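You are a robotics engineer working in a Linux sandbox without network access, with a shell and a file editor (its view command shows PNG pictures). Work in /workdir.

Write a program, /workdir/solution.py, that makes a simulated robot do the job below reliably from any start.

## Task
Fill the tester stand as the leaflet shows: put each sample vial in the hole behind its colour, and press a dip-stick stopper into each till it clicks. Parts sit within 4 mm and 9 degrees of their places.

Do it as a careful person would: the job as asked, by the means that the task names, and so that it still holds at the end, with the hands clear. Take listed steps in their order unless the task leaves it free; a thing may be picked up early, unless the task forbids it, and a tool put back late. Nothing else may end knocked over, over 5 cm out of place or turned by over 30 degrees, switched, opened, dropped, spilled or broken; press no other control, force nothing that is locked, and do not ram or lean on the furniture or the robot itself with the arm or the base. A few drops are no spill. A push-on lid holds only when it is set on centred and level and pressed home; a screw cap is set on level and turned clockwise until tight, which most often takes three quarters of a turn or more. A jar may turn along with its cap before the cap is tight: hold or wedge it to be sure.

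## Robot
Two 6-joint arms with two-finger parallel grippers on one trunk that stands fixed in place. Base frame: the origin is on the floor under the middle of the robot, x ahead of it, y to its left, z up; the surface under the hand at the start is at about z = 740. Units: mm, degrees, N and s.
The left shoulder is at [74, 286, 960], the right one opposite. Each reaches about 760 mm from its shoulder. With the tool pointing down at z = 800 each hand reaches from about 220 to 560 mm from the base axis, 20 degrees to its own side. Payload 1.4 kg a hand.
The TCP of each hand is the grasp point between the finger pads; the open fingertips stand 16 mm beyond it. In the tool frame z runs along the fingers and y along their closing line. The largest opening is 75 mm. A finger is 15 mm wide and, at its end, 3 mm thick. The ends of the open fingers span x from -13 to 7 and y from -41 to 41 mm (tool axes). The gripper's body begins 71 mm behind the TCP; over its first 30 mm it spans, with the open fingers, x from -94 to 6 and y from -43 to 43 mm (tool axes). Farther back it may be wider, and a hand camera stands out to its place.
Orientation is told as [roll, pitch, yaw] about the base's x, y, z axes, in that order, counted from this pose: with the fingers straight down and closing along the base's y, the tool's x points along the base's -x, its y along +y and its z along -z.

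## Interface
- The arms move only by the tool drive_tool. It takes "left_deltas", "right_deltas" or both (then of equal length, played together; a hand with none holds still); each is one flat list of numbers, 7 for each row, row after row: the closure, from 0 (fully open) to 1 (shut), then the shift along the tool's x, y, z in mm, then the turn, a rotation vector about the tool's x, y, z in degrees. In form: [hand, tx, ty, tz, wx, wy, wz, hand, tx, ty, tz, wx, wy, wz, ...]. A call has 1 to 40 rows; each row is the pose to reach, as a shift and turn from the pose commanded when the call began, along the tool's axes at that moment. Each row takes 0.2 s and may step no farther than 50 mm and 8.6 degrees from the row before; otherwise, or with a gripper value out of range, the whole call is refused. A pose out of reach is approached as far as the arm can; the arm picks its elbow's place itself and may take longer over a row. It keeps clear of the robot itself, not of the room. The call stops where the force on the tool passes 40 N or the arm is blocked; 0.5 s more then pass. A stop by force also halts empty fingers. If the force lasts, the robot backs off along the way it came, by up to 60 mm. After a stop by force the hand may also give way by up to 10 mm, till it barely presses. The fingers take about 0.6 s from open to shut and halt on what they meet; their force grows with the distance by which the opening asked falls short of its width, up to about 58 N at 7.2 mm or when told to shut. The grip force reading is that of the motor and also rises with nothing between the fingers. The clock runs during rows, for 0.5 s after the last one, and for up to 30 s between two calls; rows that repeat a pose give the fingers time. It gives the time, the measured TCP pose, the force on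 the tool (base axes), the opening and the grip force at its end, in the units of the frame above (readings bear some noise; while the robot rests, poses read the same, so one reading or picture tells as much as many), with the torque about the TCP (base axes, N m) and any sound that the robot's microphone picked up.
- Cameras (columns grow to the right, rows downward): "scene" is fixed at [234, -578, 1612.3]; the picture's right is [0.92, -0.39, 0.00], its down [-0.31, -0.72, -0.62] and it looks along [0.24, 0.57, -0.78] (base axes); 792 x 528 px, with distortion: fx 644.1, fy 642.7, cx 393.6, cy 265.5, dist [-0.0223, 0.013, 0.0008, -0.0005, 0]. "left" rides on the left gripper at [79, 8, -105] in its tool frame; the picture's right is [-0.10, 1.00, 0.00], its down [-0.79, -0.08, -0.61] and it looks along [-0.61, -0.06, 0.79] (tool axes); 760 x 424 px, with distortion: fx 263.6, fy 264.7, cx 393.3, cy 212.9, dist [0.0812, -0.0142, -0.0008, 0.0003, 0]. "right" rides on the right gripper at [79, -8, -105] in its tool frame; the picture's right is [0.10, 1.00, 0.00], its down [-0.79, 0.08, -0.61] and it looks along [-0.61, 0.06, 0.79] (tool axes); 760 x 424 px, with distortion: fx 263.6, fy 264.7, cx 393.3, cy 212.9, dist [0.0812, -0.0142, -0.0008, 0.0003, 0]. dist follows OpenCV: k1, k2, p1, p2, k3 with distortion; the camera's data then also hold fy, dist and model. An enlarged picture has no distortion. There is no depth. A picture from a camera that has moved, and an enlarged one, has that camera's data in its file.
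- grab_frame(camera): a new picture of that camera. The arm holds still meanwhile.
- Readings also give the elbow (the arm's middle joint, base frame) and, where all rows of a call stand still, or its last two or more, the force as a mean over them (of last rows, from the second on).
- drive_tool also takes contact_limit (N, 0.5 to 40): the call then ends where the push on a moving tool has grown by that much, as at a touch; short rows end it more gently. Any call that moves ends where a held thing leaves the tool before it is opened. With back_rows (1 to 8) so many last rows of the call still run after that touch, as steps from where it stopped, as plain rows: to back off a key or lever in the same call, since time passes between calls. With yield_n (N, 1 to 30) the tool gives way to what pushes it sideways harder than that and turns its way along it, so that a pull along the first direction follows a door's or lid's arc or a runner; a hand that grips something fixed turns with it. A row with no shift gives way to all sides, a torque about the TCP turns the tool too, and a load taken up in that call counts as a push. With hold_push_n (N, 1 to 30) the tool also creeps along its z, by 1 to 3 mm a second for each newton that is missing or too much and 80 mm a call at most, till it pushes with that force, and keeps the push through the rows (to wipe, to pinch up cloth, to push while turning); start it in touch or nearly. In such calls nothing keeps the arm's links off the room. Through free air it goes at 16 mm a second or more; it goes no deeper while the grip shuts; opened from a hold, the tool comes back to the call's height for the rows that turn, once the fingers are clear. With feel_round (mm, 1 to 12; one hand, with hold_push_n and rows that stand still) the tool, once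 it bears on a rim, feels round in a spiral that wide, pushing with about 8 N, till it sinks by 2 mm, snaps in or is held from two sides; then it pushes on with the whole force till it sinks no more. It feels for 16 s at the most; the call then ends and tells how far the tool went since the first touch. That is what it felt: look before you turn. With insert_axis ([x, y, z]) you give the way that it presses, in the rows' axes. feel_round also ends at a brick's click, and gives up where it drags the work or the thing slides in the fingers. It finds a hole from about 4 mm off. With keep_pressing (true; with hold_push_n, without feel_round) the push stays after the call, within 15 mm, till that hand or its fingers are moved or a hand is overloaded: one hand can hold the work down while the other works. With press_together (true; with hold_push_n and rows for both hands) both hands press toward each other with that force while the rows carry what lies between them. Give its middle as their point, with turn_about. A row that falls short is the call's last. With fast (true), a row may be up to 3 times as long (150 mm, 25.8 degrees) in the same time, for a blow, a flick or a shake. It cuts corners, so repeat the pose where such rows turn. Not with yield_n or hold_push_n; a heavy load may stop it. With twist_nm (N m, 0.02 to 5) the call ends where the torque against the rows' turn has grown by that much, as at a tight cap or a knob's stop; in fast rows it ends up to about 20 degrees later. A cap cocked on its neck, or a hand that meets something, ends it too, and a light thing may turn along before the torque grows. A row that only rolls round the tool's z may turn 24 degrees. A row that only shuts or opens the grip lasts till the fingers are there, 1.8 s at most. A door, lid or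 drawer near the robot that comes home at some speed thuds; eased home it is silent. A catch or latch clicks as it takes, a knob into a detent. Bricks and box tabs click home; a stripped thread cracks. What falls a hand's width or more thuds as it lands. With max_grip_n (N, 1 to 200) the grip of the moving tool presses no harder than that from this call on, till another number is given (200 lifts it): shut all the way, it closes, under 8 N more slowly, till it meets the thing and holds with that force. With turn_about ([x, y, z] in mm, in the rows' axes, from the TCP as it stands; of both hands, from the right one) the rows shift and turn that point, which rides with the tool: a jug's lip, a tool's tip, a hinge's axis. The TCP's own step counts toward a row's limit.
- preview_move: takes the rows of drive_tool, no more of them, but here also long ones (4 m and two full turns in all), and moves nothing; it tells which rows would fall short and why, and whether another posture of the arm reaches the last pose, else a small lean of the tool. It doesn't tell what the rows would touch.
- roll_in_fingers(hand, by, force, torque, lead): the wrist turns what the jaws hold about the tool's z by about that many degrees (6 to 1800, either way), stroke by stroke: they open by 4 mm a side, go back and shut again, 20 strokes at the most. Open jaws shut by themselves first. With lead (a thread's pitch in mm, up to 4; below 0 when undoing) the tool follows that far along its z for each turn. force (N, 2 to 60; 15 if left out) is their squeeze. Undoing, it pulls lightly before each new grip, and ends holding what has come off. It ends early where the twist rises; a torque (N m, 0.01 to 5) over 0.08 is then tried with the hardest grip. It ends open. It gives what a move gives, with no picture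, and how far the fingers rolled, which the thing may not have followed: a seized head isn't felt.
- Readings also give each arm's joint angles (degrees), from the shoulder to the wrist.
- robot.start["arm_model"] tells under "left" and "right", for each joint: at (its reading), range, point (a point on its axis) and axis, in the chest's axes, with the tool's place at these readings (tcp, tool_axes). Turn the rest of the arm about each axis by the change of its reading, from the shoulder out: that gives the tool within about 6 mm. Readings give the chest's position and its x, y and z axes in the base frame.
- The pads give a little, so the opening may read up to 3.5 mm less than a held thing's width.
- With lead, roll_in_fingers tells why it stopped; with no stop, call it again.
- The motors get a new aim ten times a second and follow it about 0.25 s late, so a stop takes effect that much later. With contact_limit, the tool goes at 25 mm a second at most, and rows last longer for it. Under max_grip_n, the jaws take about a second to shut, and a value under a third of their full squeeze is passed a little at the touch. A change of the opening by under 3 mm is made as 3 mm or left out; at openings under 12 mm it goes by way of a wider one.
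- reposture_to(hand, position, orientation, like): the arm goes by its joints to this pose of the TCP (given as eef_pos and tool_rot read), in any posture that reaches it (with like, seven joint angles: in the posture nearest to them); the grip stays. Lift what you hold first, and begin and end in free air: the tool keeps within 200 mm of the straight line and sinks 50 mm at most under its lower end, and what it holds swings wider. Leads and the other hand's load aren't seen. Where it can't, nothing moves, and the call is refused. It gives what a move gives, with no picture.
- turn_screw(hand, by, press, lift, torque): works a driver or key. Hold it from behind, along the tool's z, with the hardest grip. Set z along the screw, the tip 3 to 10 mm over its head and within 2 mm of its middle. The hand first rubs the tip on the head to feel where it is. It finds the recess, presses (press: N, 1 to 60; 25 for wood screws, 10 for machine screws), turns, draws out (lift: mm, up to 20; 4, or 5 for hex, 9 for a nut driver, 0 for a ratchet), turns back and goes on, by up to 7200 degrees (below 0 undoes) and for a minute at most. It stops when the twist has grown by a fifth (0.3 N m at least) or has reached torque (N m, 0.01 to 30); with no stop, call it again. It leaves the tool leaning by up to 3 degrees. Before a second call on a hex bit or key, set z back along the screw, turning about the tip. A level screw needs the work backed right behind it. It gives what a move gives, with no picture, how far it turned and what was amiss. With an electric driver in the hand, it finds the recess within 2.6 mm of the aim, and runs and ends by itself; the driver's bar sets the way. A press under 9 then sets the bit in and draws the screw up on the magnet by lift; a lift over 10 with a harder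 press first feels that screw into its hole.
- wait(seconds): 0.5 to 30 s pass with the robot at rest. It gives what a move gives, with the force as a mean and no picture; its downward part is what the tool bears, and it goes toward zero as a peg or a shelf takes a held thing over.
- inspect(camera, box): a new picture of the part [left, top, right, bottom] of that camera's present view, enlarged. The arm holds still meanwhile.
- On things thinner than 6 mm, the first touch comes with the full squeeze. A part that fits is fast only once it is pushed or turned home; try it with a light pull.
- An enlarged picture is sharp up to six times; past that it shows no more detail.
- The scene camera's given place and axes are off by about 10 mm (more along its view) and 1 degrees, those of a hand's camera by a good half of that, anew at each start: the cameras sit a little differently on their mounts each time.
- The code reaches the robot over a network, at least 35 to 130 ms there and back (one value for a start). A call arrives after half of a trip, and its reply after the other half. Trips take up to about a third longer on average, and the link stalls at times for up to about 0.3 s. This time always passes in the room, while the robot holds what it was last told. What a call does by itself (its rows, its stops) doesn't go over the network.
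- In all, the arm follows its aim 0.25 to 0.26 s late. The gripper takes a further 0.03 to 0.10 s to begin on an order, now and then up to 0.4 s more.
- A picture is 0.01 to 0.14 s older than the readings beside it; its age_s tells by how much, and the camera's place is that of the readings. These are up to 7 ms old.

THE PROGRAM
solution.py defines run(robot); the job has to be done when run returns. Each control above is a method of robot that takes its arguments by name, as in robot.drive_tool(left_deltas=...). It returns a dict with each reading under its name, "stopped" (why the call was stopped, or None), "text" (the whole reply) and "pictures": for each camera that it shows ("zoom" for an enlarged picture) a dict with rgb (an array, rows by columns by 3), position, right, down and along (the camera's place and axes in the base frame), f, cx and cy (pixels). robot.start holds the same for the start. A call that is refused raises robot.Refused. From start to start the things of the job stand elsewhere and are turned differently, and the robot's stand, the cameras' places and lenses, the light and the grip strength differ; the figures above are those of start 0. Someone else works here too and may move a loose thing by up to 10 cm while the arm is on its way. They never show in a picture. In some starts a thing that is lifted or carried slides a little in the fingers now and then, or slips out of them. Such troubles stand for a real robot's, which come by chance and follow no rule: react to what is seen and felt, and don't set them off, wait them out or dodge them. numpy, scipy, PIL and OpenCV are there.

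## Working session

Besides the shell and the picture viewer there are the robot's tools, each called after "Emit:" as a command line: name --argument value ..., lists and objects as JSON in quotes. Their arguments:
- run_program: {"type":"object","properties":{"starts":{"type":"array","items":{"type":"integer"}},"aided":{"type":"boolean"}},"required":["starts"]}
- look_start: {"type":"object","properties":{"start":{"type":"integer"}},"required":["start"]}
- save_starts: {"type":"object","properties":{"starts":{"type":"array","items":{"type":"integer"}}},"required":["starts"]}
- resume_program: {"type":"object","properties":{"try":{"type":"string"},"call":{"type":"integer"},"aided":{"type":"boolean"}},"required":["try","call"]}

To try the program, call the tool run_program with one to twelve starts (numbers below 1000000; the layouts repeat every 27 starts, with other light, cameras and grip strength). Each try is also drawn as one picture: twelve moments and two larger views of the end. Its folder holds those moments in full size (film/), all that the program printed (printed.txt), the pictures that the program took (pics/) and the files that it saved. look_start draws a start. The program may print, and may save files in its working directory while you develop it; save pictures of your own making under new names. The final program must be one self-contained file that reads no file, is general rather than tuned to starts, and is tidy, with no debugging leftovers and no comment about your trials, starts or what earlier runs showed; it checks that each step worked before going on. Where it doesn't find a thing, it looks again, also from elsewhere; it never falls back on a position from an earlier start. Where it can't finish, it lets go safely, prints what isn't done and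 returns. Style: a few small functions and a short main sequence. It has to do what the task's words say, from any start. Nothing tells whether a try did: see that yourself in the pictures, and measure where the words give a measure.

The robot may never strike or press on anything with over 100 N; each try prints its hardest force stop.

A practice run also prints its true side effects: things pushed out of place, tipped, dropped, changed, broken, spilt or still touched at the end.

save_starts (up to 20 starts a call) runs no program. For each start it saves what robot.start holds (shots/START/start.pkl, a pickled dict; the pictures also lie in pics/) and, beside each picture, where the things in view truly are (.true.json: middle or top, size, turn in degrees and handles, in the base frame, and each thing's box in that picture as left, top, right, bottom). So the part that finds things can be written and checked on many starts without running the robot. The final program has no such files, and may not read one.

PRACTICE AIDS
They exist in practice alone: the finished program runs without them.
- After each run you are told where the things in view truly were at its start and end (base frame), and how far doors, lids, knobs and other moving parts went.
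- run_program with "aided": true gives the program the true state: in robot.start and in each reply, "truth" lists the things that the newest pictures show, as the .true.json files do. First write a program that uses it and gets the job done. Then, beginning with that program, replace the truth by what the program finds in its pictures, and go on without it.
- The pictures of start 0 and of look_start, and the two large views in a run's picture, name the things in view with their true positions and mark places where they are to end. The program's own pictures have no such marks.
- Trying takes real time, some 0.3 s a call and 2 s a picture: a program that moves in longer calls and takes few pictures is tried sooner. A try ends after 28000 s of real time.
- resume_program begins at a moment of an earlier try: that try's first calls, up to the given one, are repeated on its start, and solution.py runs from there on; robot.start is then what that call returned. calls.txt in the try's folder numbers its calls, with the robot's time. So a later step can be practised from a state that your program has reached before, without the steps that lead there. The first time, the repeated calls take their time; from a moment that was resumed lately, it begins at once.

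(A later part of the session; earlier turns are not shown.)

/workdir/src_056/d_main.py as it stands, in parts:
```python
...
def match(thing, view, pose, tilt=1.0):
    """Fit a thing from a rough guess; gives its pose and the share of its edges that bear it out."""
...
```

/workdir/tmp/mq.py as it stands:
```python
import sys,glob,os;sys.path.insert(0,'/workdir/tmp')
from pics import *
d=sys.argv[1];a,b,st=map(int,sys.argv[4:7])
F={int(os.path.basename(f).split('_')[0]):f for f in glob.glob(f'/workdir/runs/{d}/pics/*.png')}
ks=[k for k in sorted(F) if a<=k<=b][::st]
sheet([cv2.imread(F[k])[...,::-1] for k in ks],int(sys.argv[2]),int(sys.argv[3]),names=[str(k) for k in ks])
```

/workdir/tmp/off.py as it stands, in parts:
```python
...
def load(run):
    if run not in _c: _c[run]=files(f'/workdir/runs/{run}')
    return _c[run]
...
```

View /workdir/tmp/a.png

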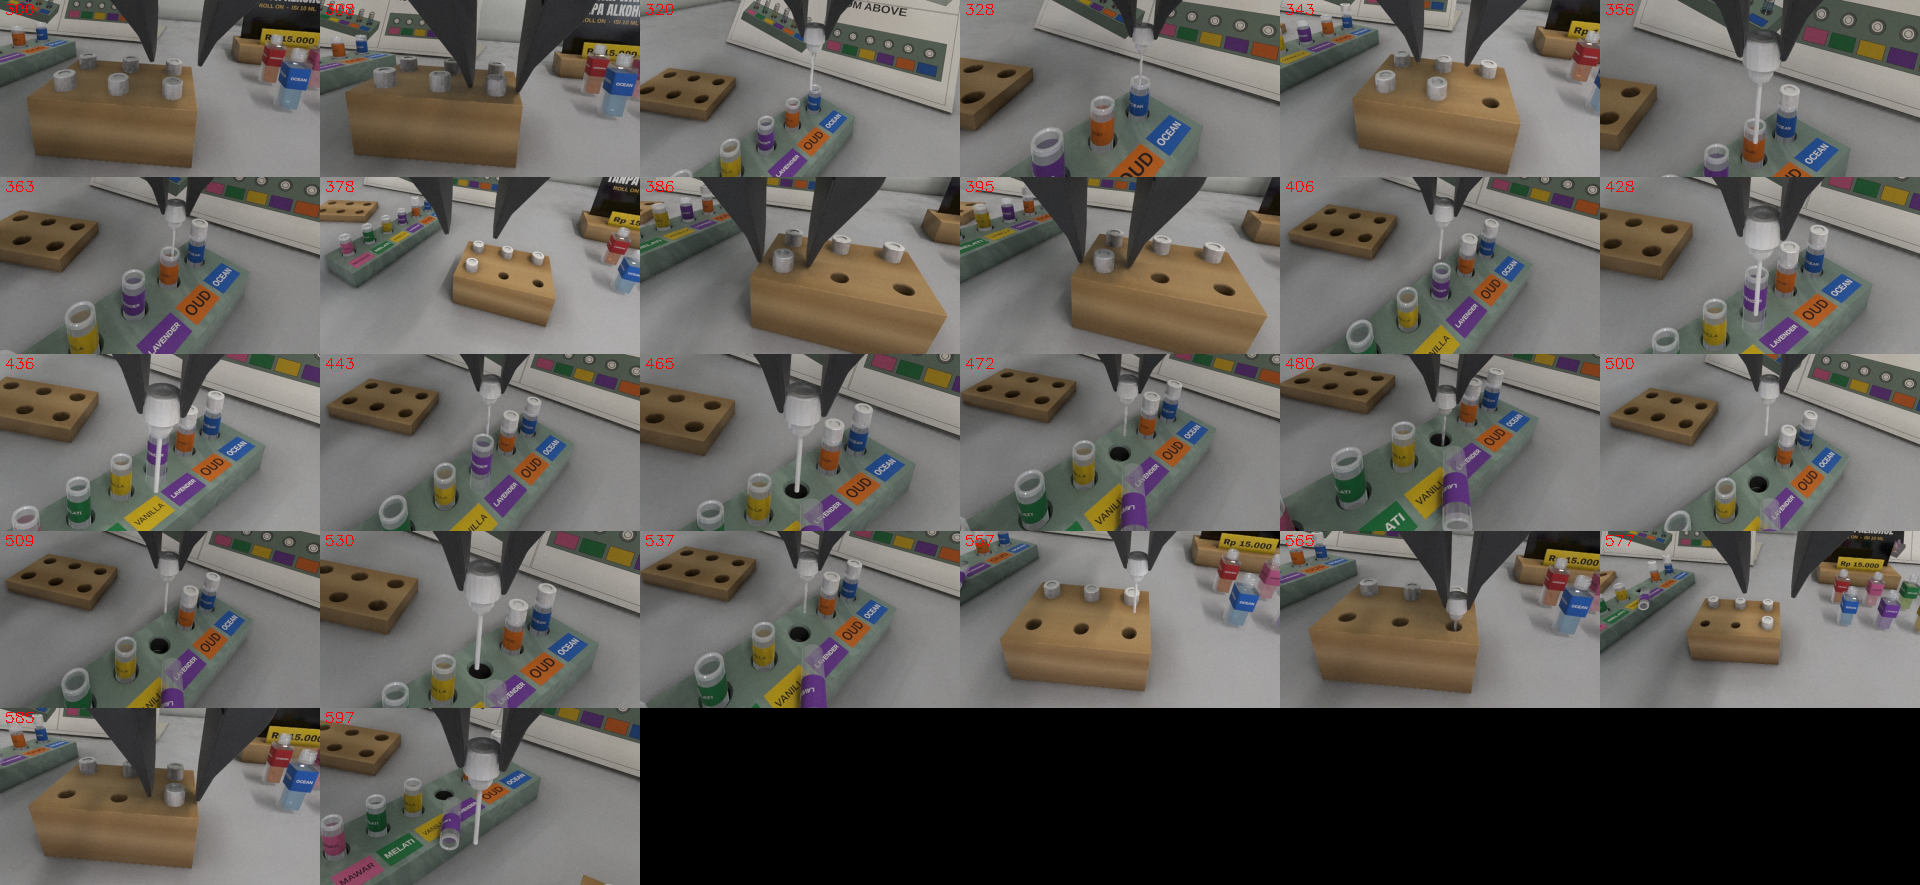

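```bash
cd /workdir && python3 tmp/mq.py 056_start395293 3 640 398 431 1; cat build.sh; cat src/dbg.py; cat tmp/f.sh; cat tmp/sum.py; ./build.sh
```

```text
#!/bin/bash
cd /workdir && cat src/a_base.py src/b_vision.py src/c_arm.py src/d_main.py $1 src/dbg.py > solution.py && python3 tmp/chk.py

# ---- development logging
import pickle as _pk
np.set_printoptions(precision=1, suppress=True, linewidth=200)
_LOG = []
_HELD = []
_N = [0]
_T = [None]
def note(*a):
    with open('log.txt', 'a') as f: print(f'[{_N[0]}]', *a, file=f)
class _Spy:
    def __init__(s, r): s._r = r; s.start = r.start; s.Refused = r.Refused
    def __getattr__(s, k):
        def f(**kw):
            _N[0] += 1
            r = getattr(s._r, k)(**kw)
            if r.get('truth'): _T[0] = r['truth']
            _LOG.append((_N[0], k, kw, {a: b for a, b in r.items() if a != 'pictures'}))
            extra = {a: b for a, b in r.items() if k == 'drive_tool' and b and not a.startswith(('left', 'right', 'chest', 'stops', 'stopped in', 'hardest')) and a not in ('text', 'clock', 'truth', 'pictures')}
            if extra: note('   !!', extra)
            return r
        return f
_vi = View.__init__
_VIEWS = {}
def _vinit(self, picture, cast, camera, hand, opening):
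    _vi(self, picture, cast, camera, hand, opening)
    self.n = _N[0]
    _VIEWS[_N[0]] = ({k: v for k, v in picture.items() if k != 'rgb'}, cast, camera, hand, opening)
View.__init__ = _vinit
_run = run
def run(robot):
    try: _run(_Spy(robot))
    except Exception as e:
        import traceback
        note('EVENT CRASH', repr(e)); note(traceback.format_exc()); print('CRASH', repr(e)[:80])
    finally: _pk.dump(_HELD, open('held.pkl', 'wb')); _pk.dump((_LOG, _VIEWS), open('log.pkl', 'wb'))
def truth(key, near=None):
    T = [t for t in (_T[0] or []) if key in t['name']]
    if near is not None: T = sorted(T, key=lambda t: norm(np.array(t['centre']) - near))[:1]
    return [(t['centre'], t['tilt']) for t in T]
awk -v a=$3 -v b=$4 '{n=substr($1,2)+0; if(n>=a&&n<=b)print}' runs/$1_start$2/log.txt | sed 's/  */ /g; s/\([0-9]\.[0-9]\)[0-9]\{5,\}/\1/g' | cut -c1-${5:-170}; echo
import sys,glob,re,collections
for d in sorted(glob.glob(f'/workdir/runs/{sys.argv[1]}_*'),key=lambda d:int(d.split('start')[-1])):
    L=open(d+'/log.txt').read().split('\n')
    ev=[re.sub(r'\s+',' ',l)[:110] for l in L if re.search('TROUBLE|TOW|NO CLICK|!!|EVENT',l) and not re.search(r'EVENT vial . 0.0 |EVENT slip|not in the fingers',l) and l.split('!!')[-1].strip()!="{'heard': 'snap'}"]
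    print(d.split('/')[-1],'snaps',sum('snap' in l for l in L),'arms',''.join(l.split()[2][0] for l in L if 'TAKE' in l))
    for e in ev[:int(sys.argv[2]) if len(sys.argv)>2 else 8]: print('    ',e)
```

View /workdir/tmp/a.png

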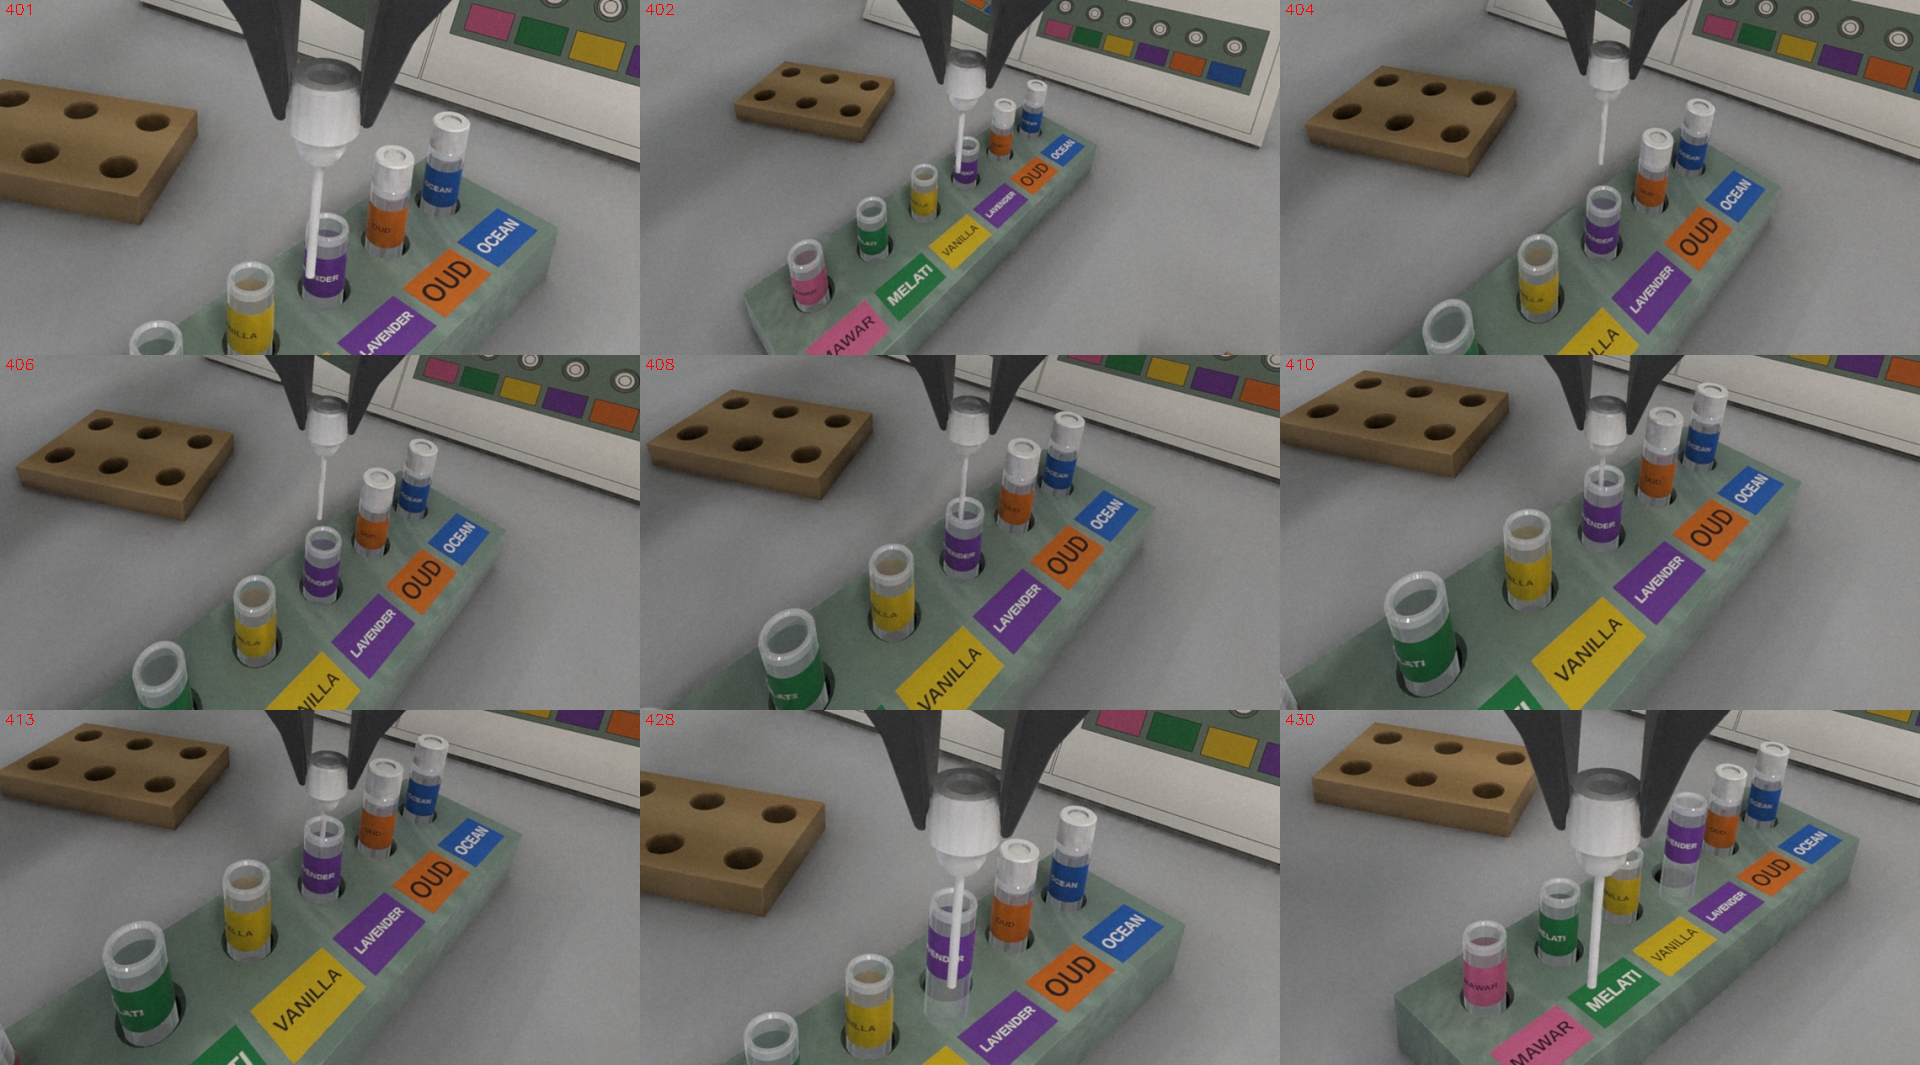

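Emit:
run_program --starts '[395293]' --aided true

```text
start 395293: the program ran to its end; ended at 1650 s after 1217 calls; force stops 0; side effects: none; picture: runs/057_start395293/film.png
truly, at the start (base frame, mm): marble tester stand middle [530.0, -57.0, 753.0], turned -12.0 degrees; pink sample vial middle [590.0, 117.0, 768.0], turned -70.0 degrees; green sample vial middle [567.0, 68.0, 768.0], turned -70.0 degrees; yellow sample vial middle [576.0, 152.0, 768.0], turned -70.0 degrees; purple sample vial middle [541.0, 139.0, 768.0], turned -70.0 degrees; orange sample vial middle [603.0, 81.0, 768.0], turned -70.0 degrees; blue sample vial middle [554.0, 104.0, 768.0], turned -70.0 degrees; dip-stick stopper middle [461.0, -207.0, 772.0], turned -85.0 degrees; dip-stick stopper middle [465.0, -245.0, 772.0], turned -85.0 degrees; dip-stick stopper middle [468.0, -283.0, 772.0], turned -85.0 degrees; dip-stick stopper middle [499.0, -204.0, 772.0], turned -85.0 degrees; dip-stick stopper middle [503.0, -242.0, 772.0], turned -85.0 degrees; dip-stick stopper middle [506.0, -280.0, 772.0], turned -85.0 degrees; stopper block middle [484.0, -244.0, 763.0], turned -85.0 degrees; blue roll-on bottle middle [545.0, -398.0, 773.0], turned -90.0 degrees; red roll-on bottle middle [605.0, -398.0, 773.0], turned -90.0 degrees
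truly, at the end (base frame, mm): marble tester stand middle [528.0, -59.0, 753.0], turned -12.0 degrees; pink sample vial middle [447.0, -32.0, 771.0], turned -89.0 degrees; green sample vial middle [480.0, -39.0, 771.0], turned -79.0 degrees; yellow sample vial middle [513.0, -46.0, 771.0], turned -91.0 degrees; purple sample vial middle [509.0, -74.0, 773.0], turned -62.0 degrees; orange sample vial middle [579.0, -60.0, 771.0], turned -79.0 degrees; blue sample vial middle [613.0, -66.0, 771.0], turned -87.0 degrees; dip-stick stopper middle [513.0, -46.0, 781.0], turned -73.0 degrees; dip-stick stopper middle [579.0, -60.0, 781.0], turned -68.0 degrees; dip-stick stopper middle [613.0, -66.0, 781.0], turned -65.0 degrees; dip-stick stopper middle [499.0, -206.0, 772.0], turned -86.0 degrees; dip-stick stopper middle [447.0, -32.0, 781.0], turned -59.0 degrees; dip-stick stopper middle [480.0, -39.0, 781.0], turned -56.0 degrees; stopper block middle [483.0, -245.0, 763.0], turned -86.0 degrees; blue roll-on bottle middle [545.0, -398.0, 773.0], turned -90.0 degrees; purple roll-on bottle middle [545.0, -454.0, 773.0], turned -90.0 degrees
The stopper for purple is not in yet: the stopper did not click.
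The stopper for purple is not in yet: the stopper did not click.
The stopper for purple is not in yet: the stopper did not click.
The stopper for purple is not in yet: the stopper did not click.
The stopper for purple is not in yet: something is in the way.
Not done: no stopper is in place for purple.
```

```bash
cd /workdir && python3 tmp/sum.py 057 14; grep -n "def press" -A22 src/d_main.py; grep -n "def lower" -A22 src/d_main.py
```

```text
057_start395293 snaps 5 arms rlllllrrrrrrrrrr
     [60] EVENT vial 5 0.85 [ 0.8 0.7 -0.6]
     [334] EVENT press 27 [-0.2 -0.4 -0.2] [1.6 0.2 1.9]
     [337] !! {'stopped': 'stopped in row 12 (right hand): the arm was blocked (hand on something outside); the com
     [337] EVENT press 31 [ 1.7 4.7 -0.4] [-0.9 0.1 2.3]
     [338] TROUBLE the stopper did not click
     [365] EVENT press 27 [-1.1 -0.2 -2.2] [-11.2 -6.2 1.6]
     [368] EVENT press 31 [-2.6 -2.4 -3.1] [8.9 5.1 1. ]
     [369] TROUBLE the stopper did not click
     [388] EVENT press 27 [-5.1 -1. -6.4] [-9.8 -4.4 -0.5]
     [391] EVENT press 31 [-0.5 -0.9 -0.7] [8.8 3.7 0.8]
     [392] TROUBLE the stopper did not click
     [419] EVENT press 27 [-4.7 -2.9 -9.3] [-6.7 -3.9 -0.2]
     [422] EVENT press 31 [-1. -0.9 -1.9] [-5.9 -2.5 0.8]
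     [423] TROUBLE the stopper did not click
215:def press(arm):
216-    """Press the held stopper straight down, harder each time, till it has clicked and stays in."""
217-    start = arm.aim
218-    for force in (23, 27, 31):
219-        arm.grip(200)
220-        rest = arm.read
221-        pushes = np.interp(range(21), (0, 9, 10, 20), (2, force, force, 3))
222-        arm.drive([arm.straining(arm.read, -UP * push) for push in pushes])
223-        note('    press' if force == 23 else 'EVENT press', force, arm.read[:3, 3] - rest[:3, 3], arm.reading('force'))
224-        if arm.clicked:
225-            arm.release()
226-            note('    opened', arm.read[:3, 3] - rest[:3, 3])
227-        if arm.clicked:
228-            return
229-        arm.drive([raised(start, 3)] * 2)
230-    raise Trouble("the stopper did not click")
231-
232-
233-def let_go(arm):
234-    if arm.reading("width") < AJAR - 3:
235-        arm.release()
236-    arm.held = None
237-    arm.rise()
199:def lower(arm, thing, index, bias):
200-    """Lower the held part, upright, onto a seat, aiming a little beside it by a bias."""
201-    def goal():
202-        return arm.facing(seat(thing, index, height)) @ frame([*bias, 0]) @ inv(part.pose)
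203-
204-    part = arm.held
205-    height = part.seat if isinstance(thing, Stand) else 0
206-    descend(arm, thing, index, goal, part.steps)
207-    arm.move(frame(-arm.facing(arm.tip)[:3, 0] - 2.5 * UP) @ goal(), 4)
208-    miss = arm.miss(goal())
209-    note('    in', miss @ arm.facing(arm.tip)[:3, :3], arm.reading('force'), 'slack', arm.slack(goal()))
210-    check_hold(arm)
211-    if not arm.clicked and (norm(miss[:2]) > 6 or miss[2] > part.proud):
212-        raise Trouble(f"the {part.name} did not go in")
213-
214-
215-def press(arm):
216-    """Press the held stopper straight down, harder each time, till it has clicked and stays in."""
217-    start = arm.aim
218-    for force in (23, 27, 31):
219-        arm.grip(200)
220-        rest = arm.read
221-        pushes = np.interp(range(21), (0, 9, 10, 20), (2, force, force, 3))
```

```bash
cd /workdir && sh tmp/f.sh 057 395293 312 352 260; python3 - <<'E'
import pickle,numpy as np
np.set_printoptions(precision=1,suppress=True,linewidth=200)
log,views=pickle.load(open('/workdir/runs/057_start395293/log.pkl','rb'))
for n,k,kw,r in log:
    if 322<=n<=344:
        T=[(t['name'][:6],t['centre'],t['tilt']) for t in (r.get('truth') or []) if 'purple s' in t['name'] or ('dip' in t['name'] and abs(t['centre'][0]-547)<15 and t['centre'][1]>-100)]
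        print(n,k,r.get('right_eef_pos'),r.get('right_tool_rot'),r.get('right_force'),r.get('right_width'),r.get('heard'),T)
        if n==337: print(r['text'][:900])
E
```

```text
[313] fit right stopper block 1.0 [ 484.6 -243.4 736.7] [-0.3 -0.3 0.2] [-0. 0. 0.] 94.5 tip [ 461.9 -208.1 784.4]
[313] miss 0 [ 1. -1. 0.3] [-1.7 0.3 -2.3]
[314] grasp [ 6.1 1. 17.7] [-1. -1. 1.8]
[319] held [-0.1 -0.1 2. ] [-1.5 0.7 0. ] [([484.0, -83.0, 867.0], 1)] 12.9
[320] fit right tester stand 0.91 [530.6 -58.1 738.5] [ 0. -2. -0.2] [ 0.1 -0.1 0. ] -12.5 tip [484.8 -82.5 878.5]
[322] fit right tester stand 0.89 [531. -58.6 739.2] [ 0. -0.7 0.5] [ 0.3 -0.1 0. ] -12.7 tip [547.8 -52. 853.4]
[322] miss 59 [ 0. 1.1 -0.4] [-1.2 -0.2 -2.3]
[324] fit right tester stand 0.9 [530.7 -57.4 739.3] [-0.6 0.4 0.2] [ 0.1 0. -0. ] -12.7 tip [546.6 -52.2 841.9]
[324] miss 46 [-1.4 0.5 0.9] [-0.3 -0.5 -2.5]
[326] fit right tester stand 0.9 [530.8 -56.7 738.6] [ 0.2 0.5 -0.7] [-0.2 0.2 0. ] -12.6 tip [548. -50.9 825. ]
[326] miss 28 [0.3 0.7 2.6] [-0.1 -1. -2.9]
[328] fit right tester stand 0.92 [531.4 -58.6 738.7] [ 0.9 -1.5 0. ] [-0.1 0.1 0. ] -12.8 tip [548.4 -52.7 804.5]
[328] miss 13 [-0.1 0.8 -3. ] [-0. -0.9 -2. ]
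[329] in [0.7 1.1 0.3] [-0.4 1. 0.7] slack 22.1
[331] press 23 [-1. 0.2 -0.3] [4.3 2. 2. ]
[334] EVENT press 27 [-0.2 -0.4 -0.2] [1.6 0.2 1.9]
[337] !! {'stopped': 'stopped in row 12 (right hand): the arm was blocked (hand on something outside); the commanded pose is now the measured one'}
[337] EVENT press 31 [ 1.7 4.7 -0.4] [-0.9 0.1 2.3]
[338] TROUBLE the stopper did not click
[342] held [-0.1 -0. 1.9] [-0.3 1. -0. ] [([485.0, -85.0, 863.0], 1)] 12.5
[343] fit right tester stand 0.89 [531.4 -59.3 738.9] [ 0.1 -0.6 0.2] [-0. -0.1 0. ] -12.8 tip [486.3 -86.5 874.9]
[345] fit right tester stand 0.84 [531. -58.8 739.3] [-0.7 0.5 0.3] [ 0.4 -0.3 0. ] -12.7 tip [550.1 -55.9 855.5]
[345] miss 59 [-1. -3.4 1.6] [-0. -0.3 -2.4]
[347] fit right tester stand 0.85 [530.8 -57. 739.2] [-0.8 0.9 0. ] [-0.1 0. 0. ] -12.6 tip [548.6 -55.1 844.8]
[347] miss 46 [-2.2 -3.2 3.8] [ 0.5 0.4 -3.4]
[349] fit right tester stand 0.86 [530.3 -56.4 739.4] [-0.4 0.7 0.2] [ 0.1 0.1 -0. ] -12.6 tip [547.9 -54.3 841.9]
[349] miss 46 [-2.7 -3.2 0.7] [ 1.1 1. -3.5]
[351] fit right tester stand 0.85 [530.2 -56. 739.1] [ 0. 0.3 -0.3] [-0.1 -0. 0. ] -12.5 tip [548.9 -52.7 842. ]
[351] miss 46 [-1. -2.4 1.2] [ 1. 1.4 -3.6]

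322 inspect None None None None None [('purple', [548.0, -51.0, 771.0], 0), ('dip-st', [546.0, -51.0, 841.0], 1)]
323 drive_tool [545.2, -52.0, 859.3] [2.2, -24.0, 25.9] [0.6, 0.3, 1.6] 12.9 None [('purple', [548.0, -51.0, 771.0], 0), ('dip-st', [545.0, -52.0, 830.0], 1)]
324 inspect None None None None None [('purple', [548.0, -51.0, 771.0], 0), ('dip-st', [545.0, -52.0, 830.0], 1)]
325 drive_tool [546.5, -50.8, 842.2] [2.2, -24.1, 25.9] [-3.8, -1.9, -0.8] 12.9 None [('purple', [548.0, -51.0, 771.0], 0), ('dip-st', [547.0, -51.0, 813.0], 1)]
326 inspect None None None None None [('purple', [548.0, -51.0, 771.0], 0), ('dip-st', [547.0, -51.0, 813.0], 1)]
327 drive_tool [546.9, -52.1, 822.1] [2.2, -24.0, 25.8] [1.2, 2.2, 1.0] 12.9 None [('purple', [548.0, -51.0, 771.0], 0), ('dip-st', [547.0, -51.0, 792.0], 1)]
328 inspect None None None None None [('purple', [548.0, -51.0, 771.0], 0), ('dip-st', [547.0, -51.0, 792.0], 1)]
329 drive_tool [547.9, -52.6, 811.7] [2.2, -24.4, 25.7] [-0.4, 1.0, 0.7] 12.9 None [('purple', [548.0, -51.0, 771.0], 1), ('dip-st', [548.0, -51.0, 782.0], 1)]
330 drive_tool [549.1, -52.0, 811.3] [2.2, -24.9, 25.7] [2.0, 1.9, 1.9] 12.5 None [('purple', [549.0, -50.0, 771.0], 1), ('dip-st', [549.0, -51.0, 782.0], 1)]
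331 drive_tool [548.1, -51.8, 811.0] [2.3, -24.5, 25.7] [4.3, 2.0, 2.0] 12.5 None [('purple', [548.0, -51.0, 771.0], 0), ('dip-st', [548.0, -51.0, 782.0], 1)]
332 drive_tool [549.2, -51.9, 812.2] [2.5, -25.0, 25.7] [9.3, 5.3, -0.4] 12.5 None [('purple', [549.0, -50.0, 771.0], 1), ('dip-st', [549.0, -51.0, 782.0], 1)]
333 drive_tool [548.7, -51.7, 811.5] [2.4, -24.9, 25.8] [2.4, 0.3, 1.0] 12.5 None [('purple', [549.0, -50.0, 771.0], 1), ('dip-st', [549.0, -51.0, 782.0], 1)]
334 drive_tool [548.5, -52.1, 811.3] [2.4, -25.1, 25.7] [1.6, 0.2, 1.9] 12.5 None [('purple', [549.0, -51.0, 771.0], 0), ('dip-st', [549.0, -51.0, 782.0], 1)]
335 drive_tool [547.9, -53.2, 811.6] [2.3, -24.7, 25.8] [-1.0, -0.1, -0.5] 12.5 None [('purple', [548.0, -51.0, 771.0], 2), ('dip-st', [548.0, -52.0, 782.0], 1)]
336 drive_tool [547.9, -53.2, 811.7] [2.3, -24.7, 25.8] [-1.0, -0.4, 0.0] 12.5 None [('purple', [548.0, -51.0, 771.0], 1), ('dip-st', [548.0, -52.0, 782.0], 1)]
337 drive_tool [549.6, -48.5, 811.3] [1.9, -25.4, 26.1] [-0.9, 0.1, 2.3] 12.5 None [('purple', [549.0, -50.0, 771.0], 4), ('dip-st', [551.0, -49.0, 782.0], 1)]
clock: 396.1
left_eef_pos: [292.8, 360.7, 963.4]
left_tool_rot: [-0.1, -3.7, 15.1]
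left_force: [0.1, -0.6, -0.8]
left_torque: [0.02, 0.0, 0.02]
left_width: 30.0
left_grip_force: 0.1
left_joint angles: [-14.7, -0.6, 0.0, 108.4, 68.4, 89.9, 0.4]
left_elbow: [76.9, 303.9, 1223.9]
right_eef_pos: [549.6, -48.5, 811.3]
right_tool_rot: [1.9, -25.4, 26.1]
right_force: [-0.9, 0.1, 2.3]
right_torque: [0.04, -0.05, 0.0]
right_width: 12.5
right_grip_force: 57.9
right_joint angles: [26.7, 57.0, 0.0, 59.7, 37.9, 88.4, 0.5]
right_elbow: [276.1, -192.1, 1104.0]
right joints allow a turn about the tool's z of: [120.0, -120.0]
chest position: [-0.1, 0.0, 960.0]
chest axes: [[1.0, 0.0, 0.0001], [0.0, 1.0, 0.0], [-0.0001, 0.0, 1.0]]
stops so far: 1
stopped in row 12 (right hand): the arm was blocked (hand on something outside); the commanded pose is now the measured one
338 drive_tool [548.2, -52.7, 810.7] [1.8, -24.8, 26.0] [1.4, 2.0, 1.9] 12.5 None [('purple', [548.0, -51.0, 771.0], 0), ('dip-st', [548.0, -51.0, 782.0], 1)]
339 drive_tool [537.1, -58.1, 833.5] [1.6, -21.0, 26.1] [0.0, -0.8, -1.1] 12.5 None [('purple', [538.0, -57.0, 789.0], 1), ('dip-st', [536.0, -58.0, 803.0], 4)]
340 drive_tool [531.0, -61.2, 876.6] [1.3, -18.9, 26.2] [2.2, 1.2, -0.8] 12.5 None [('purple', [536.0, -58.0, 789.0], 0)]
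341 drive_tool [485.4, -86.0, 892.4] [1.9, -23.8, 25.9] [2.1, 2.0, -0.2] 12.5 None [('purple', [536.0, -58.0, 789.0], 0)]
342 inspect None None None None None [('purple', [536.0, -58.0, 789.0], 0)]
343 inspect None None None None None [('purple', [536.0, -58.0, 789.0], 0)]
344 drive_tool [548.6, -55.5, 872.8] [1.8, -24.8, 25.9] [-3.5, -1.0, -1.0] 12.5 None [('purple', [536.0, -58.0, 789.0], 0), ('dip-st', [548.0, -54.0, 843.0], 1)]
```

```bash
cd /workdir && cat > tmp/clk.py <<'E'
import glob,re,numpy as np,sys
rows=[]
def nums(s): return [float(x) for x in re.findall(r'-?\d+\.?\d*',s)]
for d in sorted(glob.glob('/workdir/runs/0*_start*')):
    r=int(d.split('/')[-1][:3])
    if r<int(sys.argv[1]): continue
    try: L=open(d+'/log.txt').read().split('\n')
    except: continue
    held=None;inn=None
    for i,l in enumerate(L):
        if re.match(r'\[\d+\]\s+held',l): held=nums(l)[1:7]
        if re.match(r'\[\d+\]\s+in ',l): inn=nums(l)[1:4]
        if re.match(r'\[\d+\]\s+press 23',l):
            nxt=' '.join(L[i+1:i+6])
            k=1+('press 27' in nxt)+('press 31' in nxt)+('did not click' in nxt)
            rows.append((d.split('/')[-1],nums(l)[0],k,held,inn,nums(l)[2:5]))
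print(len(rows))
for r in rows:
    if r[2]>1: print(r)
h=np.array([r[3][2] for r in rows if r[3]]);k=np.array([r[2] for r in rows if r[3]])
for a,b in zip([-9,-2,-1,-.5,0,.5,1,1.5,2],[-2,-1,-.5,0,.5,1,1.5,2,9]):
    m=(h>=a)&(h<b);print(a,b,m.sum(),(k[m]>1).sum(), np.round(np.mean([r[5][2] for r,x in zip([r for r in rows if r[3]],m) if x]),2) if m.sum() else '')
E
python3 tmp/clk.py 20
```

```text
464
('057_start395293', 331.0, 4, [-0.1, -0.1, 2.0, -1.5, 0.7, 0.0], [0.7, 1.1, 0.3], [-1.0, 0.2, -0.3])
('057_start395293', 362.0, 4, [-0.1, -0.0, 1.9, -0.3, 1.0, -0.0], [-0.1, 0.1, -0.4], [-4.7, -2.7, -8.7])
('057_start395293', 385.0, 4, [-0.1, 0.1, 2.0, 0.9, 0.7, -0.0], [-3.0, -0.4, -3.6], [-0.4, -0.6, -5.1])
('057_start395293', 416.0, 4, [-0.1, 0.1, 2.0, 1.1, 0.7, 0.0], [-1.8, 0.7, -1.1], [-2.8, -0.4, -7.2])
('057_start395293', 439.0, 4, [-0.0, 0.1, 2.0, 0.9, 0.4, -0.0], [-0.8, -0.2, -2.0], [-3.2, -2.0, -7.0])
('057_start395293', 506.0, 4, [-0.2, 0.0, 0.4, 0.1, 1.9, -0.0], [-0.8, -0.5, 1.2], [-3.0, -2.1, -8.4])
('057_start395293', 529.0, 4, [-0.2, 0.1, 0.4, 1.2, 1.7, -0.0], [-1.0, 0.2, -0.3], [-3.3, -2.2, -7.7])
('057_start395293', 554.0, 4, [-0.1, 0.1, 0.5, 1.4, 1.4, -0.0], [0.2, 0.2, 0.9], [-2.1, -1.6, -8.6])
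('057_start395293', 581.0, 4, [-0.1, 0.1, 0.5, 1.4, 1.4, -0.0], [-0.8, 0.3, 0.7], [-2.9, -1.9, -8.4])
('057_start395293', 610.0, 4, [-0.2, 0.1, 0.4, 1.2, 1.7, -0.0], [-1.3, -0.2, -1.4], [-1.5, -2.1, -6.4])
('057_start395293', 676.0, 4, [-0.1, 0.1, 1.7, 1.6, 0.7, 0.0], [0.7, 0.3, -0.3], [-3.4, -3.6, -5.6])
('057_start395293', 699.0, 4, [-0.0, 0.1, 1.7, 1.3, 0.4, -0.0], [-0.5, 0.4, -0.1], [-3.7, -2.8, -7.2])
('057_start395293', 722.0, 4, [-0.0, 0.1, 1.7, 1.3, 0.4, -0.0], [-1.1, -0.5, -0.2], [-2.1, -1.5, -7.8])
('057_start395293', 747.0, 4, [-0.0, 0.1, 1.8, 1.1, 0.5, -0.0], [-1.5, -0.4, -3.5], [-3.0, -0.5, -4.3])
('057_start395293', 770.0, 4, [-0.0, 0.1, 1.7, 1.1, 0.4, 0.0], [-0.3, -0.9, 1.4], [-2.8, -2.2, -7.7])
('057_start395293', 829.0, 4, [-0.1, 0.1, 1.3, 1.4, 0.8, -0.0], [-2.0, 1.0, 0.3], [-3.6, -0.5, -8.6])
('057_start395293', 852.0, 4, [-0.1, 0.1, 1.3, 1.1, 0.7, -0.0], [-1.4, 0.8, 0.7], [-3.4, -2.1, -7.7])
('057_start395293', 879.0, 4, [-0.0, 0.1, 1.3, 1.6, 0.5, -0.0], [-0.7, 0.5, -2.7], [-2.5, -0.4, -2.6])
('057_start395293', 902.0, 4, [-0.1, 0.1, 1.3, 1.1, 0.7, -0.0], [-1.4, 0.8, -2.6], [-3.3, -0.7, -5.6])
('057_start395293', 925.0, 4, [-0.0, 0.1, 1.3, 1.4, 0.5, -0.0], [-0.1, -0.9, -0.9], [-3.4, -2.3, -7.1])
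('057_start395293', 993.0, 4, [-0.0, 0.1, 1.8, 0.9, 0.5, 0.0], [0.6, 0.0, -0.0], [-3.4, -2.6, -5.1])
('057_start395293', 1016.0, 4, [-0.0, 0.1, 1.9, 1.1, 0.2, 0.0], [-1.2, 0.2, 1.2], [-3.9, -3.0, -8.2])
('057_start395293', 1039.0, 4, [0.0, 0.1, 1.8, 1.3, -0.2, 0.0], [-3.0, -0.3, -3.1], [-1.3, 0.1, -5.4])
('057_start395293', 1068.0, 4, [-0.0, 0.1, 1.8, 1.3, 0.5, 0.0], [0.5, -0.4, 2.6], [-3.5, -3.6, -9.1])
-9 -2 0 0 
-2 -1 0 0 
-1 -0.5 5 0 -1.74
-0.5 0 15 0 -1.79
0 0.5 56 3 -2.24
0.5 1 105 2 -1.93
1 1.5 101 5 -1.94
1.5 2 88 10 -2.25
2 9 94 4 -1.95
```

```bash
cd /workdir && cat > tmp/clk2.py <<'E'
import glob,re,numpy as np,sys,pickle,collections
np.set_printoptions(precision=1,suppress=True,linewidth=200)
def nums(s): return [float(x) for x in re.findall(r'-?\d+\.?\d*',s)]
C=collections.Counter()
for d in sorted(glob.glob('/workdir/runs/0*_start*')):
    r=int(d.split('/')[-1][:3])
    if r<int(sys.argv[1]): continue
    try: L=open(d+'/log.txt').read().split('\n'); log,_=pickle.load(open(d+'/log.pkl','rb'))
    except: continue
    R={n:(kw,r) for n,k,kw,r in log}
    for i,l in enumerate(L):
        if re.match(r'\[\d+\]\s+held',l): held=nums(l)[1:7]
        if re.match(r'\[\d+\]\s+press 23',l):
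            n=int(nums(l)[0]); side='left' if 'left_deltas' in R[n][0] else 'right'
            if not R[n][1].get('truth'): continue
            out=[]
            for m in (n-2,n-1,n):
                r_=R[m][1];p=np.array(r_[side+'_eef_pos'])
                T=sorted([t for t in r_['truth'] if 'dip' in t['name']],key=lambda t:np.linalg.norm(t['centre'][:2]-p[:2]))
                out.append((T[0]['centre'][2] if T else None,p[2],r_[side+'_width'],r_.get('heard')))
            C[(out[0][0],out[1][0],out[2][0],out[2][3])]+=1
            if r==57 and (n<340 or out[2][3]): print(n,held[2],out)
for k,v in C.most_common(12): print(k,v)
E
python3 tmp/clk2.py 20; python3 - <<'E'
import pickle
log,views=pickle.load(open('/workdir/runs/057_start395293/log.pkl','rb'))
for n,k,kw,r in log:
    if n==331:
        for t in r['truth']:
            if 'dip' in t['name'] or 'purple s' in t['name']: print(t)
E
```

```text
257 0.3 [(782.0, np.float64(811.9), 12.9, None), (782.0, np.float64(811.8), 12.5, None), (781.0, np.float64(809.8), 12.5, 'snap')]
296 0.8 [(782.0, np.float64(812.5), 12.9, None), (782.0, np.float64(812.6), 12.5, None), (781.0, np.float64(810.6), 12.5, 'snap')]
331 2.0 [(782.0, np.float64(811.7), 12.9, None), (782.0, np.float64(811.3), 12.5, None), (782.0, np.float64(811.0), 12.5, None)]
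1150 0.8 [(782.0, np.float64(812.9), 12.9, None), (782.0, np.float64(812.9), 12.5, None), (781.0, np.float64(811.7), 12.5, 'snap')]
1181 1.5 [(782.0, np.float64(812.8), 12.9, None), (782.0, np.float64(812.9), 12.5, None), (782.0, np.float64(812.7), 12.5, 'snap')]
1212 1.0 [(782.0, np.float64(812.8), 12.9, None), (782.0, np.float64(812.5), 12.5, None), (780.0, np.float64(811.3), 12.5, 'snap')]
(782.0, 782.0, 780.0, 'snap') 240
(782.0, 782.0, 781.0, 'snap') 173
(783.0, 782.0, 781.0, 'snap') 10
(781.0, 781.0, 773.0, None) 5
(783.0, 782.0, 780.0, 'snap') 3
(784.0, 782.0, 781.0, 'snap') 3
(783.0, 783.0, 780.0, 'snap') 2
(778.0, 778.0, 772.0, None) 2
(779.0, 779.0, 773.0, None) 2
(782.0, 782.0, 773.0, None) 2
(785.0, 784.0, 780.0, 'snap') 1
(782.0, 783.0, 781.0, 'snap') 1
{'name': 'purple sample vial', 'centre': [548.0, -51.0, 771.0], 'size': [14.0, 14.0, 46.0], 'yaw': -86.0, 'tilt': 0, 'foot_top_z': [748.0, 794.0]}
{'name': 'dip-stick stopper', 'centre': [548.0, -51.0, 782.0], 'size': [14.0, 14.0, 49.0], 'yaw': -72.0, 'tilt': 1, 'foot_top_z': [757.0, 806.0]}
{'name': 'dip-stick stopper', 'centre': [581.0, -58.0, 781.0], 'size': [14.0, 14.0, 49.0], 'yaw': -68.0, 'tilt': 0, 'foot_top_z': [756.0, 805.0]}
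{'name': 'dip-stick stopper', 'centre': [615.0, -65.0, 781.0], 'size': [14.0, 14.0, 49.0], 'yaw': -65.0, 'tilt': 0, 'foot_top_z': [756.0, 805.0]}
{'name': 'dip-stick stopper', 'centre': [499.0, -205.0, 772.0], 'size': [14.0, 14.0, 49.0], 'yaw': -84.0, 'tilt': 0, 'foot_top_z': [748.0, 797.0]}
{'name': 'dip-stick stopper', 'centre': [502.0, -242.0, 772.0], 'size': [14.0, 14.0, 49.0], 'yaw': -84.0, 'tilt': 0, 'foot_top_z': [748.0, 797.0]}
{'name': 'dip-stick stopper', 'centre': [506.0, -280.0, 772.0], 'size': [14.0, 14.0, 49.0], 'yaw': -84.0, 'tilt': 0, 'foot_top_z': [748.0, 797.0]}
```

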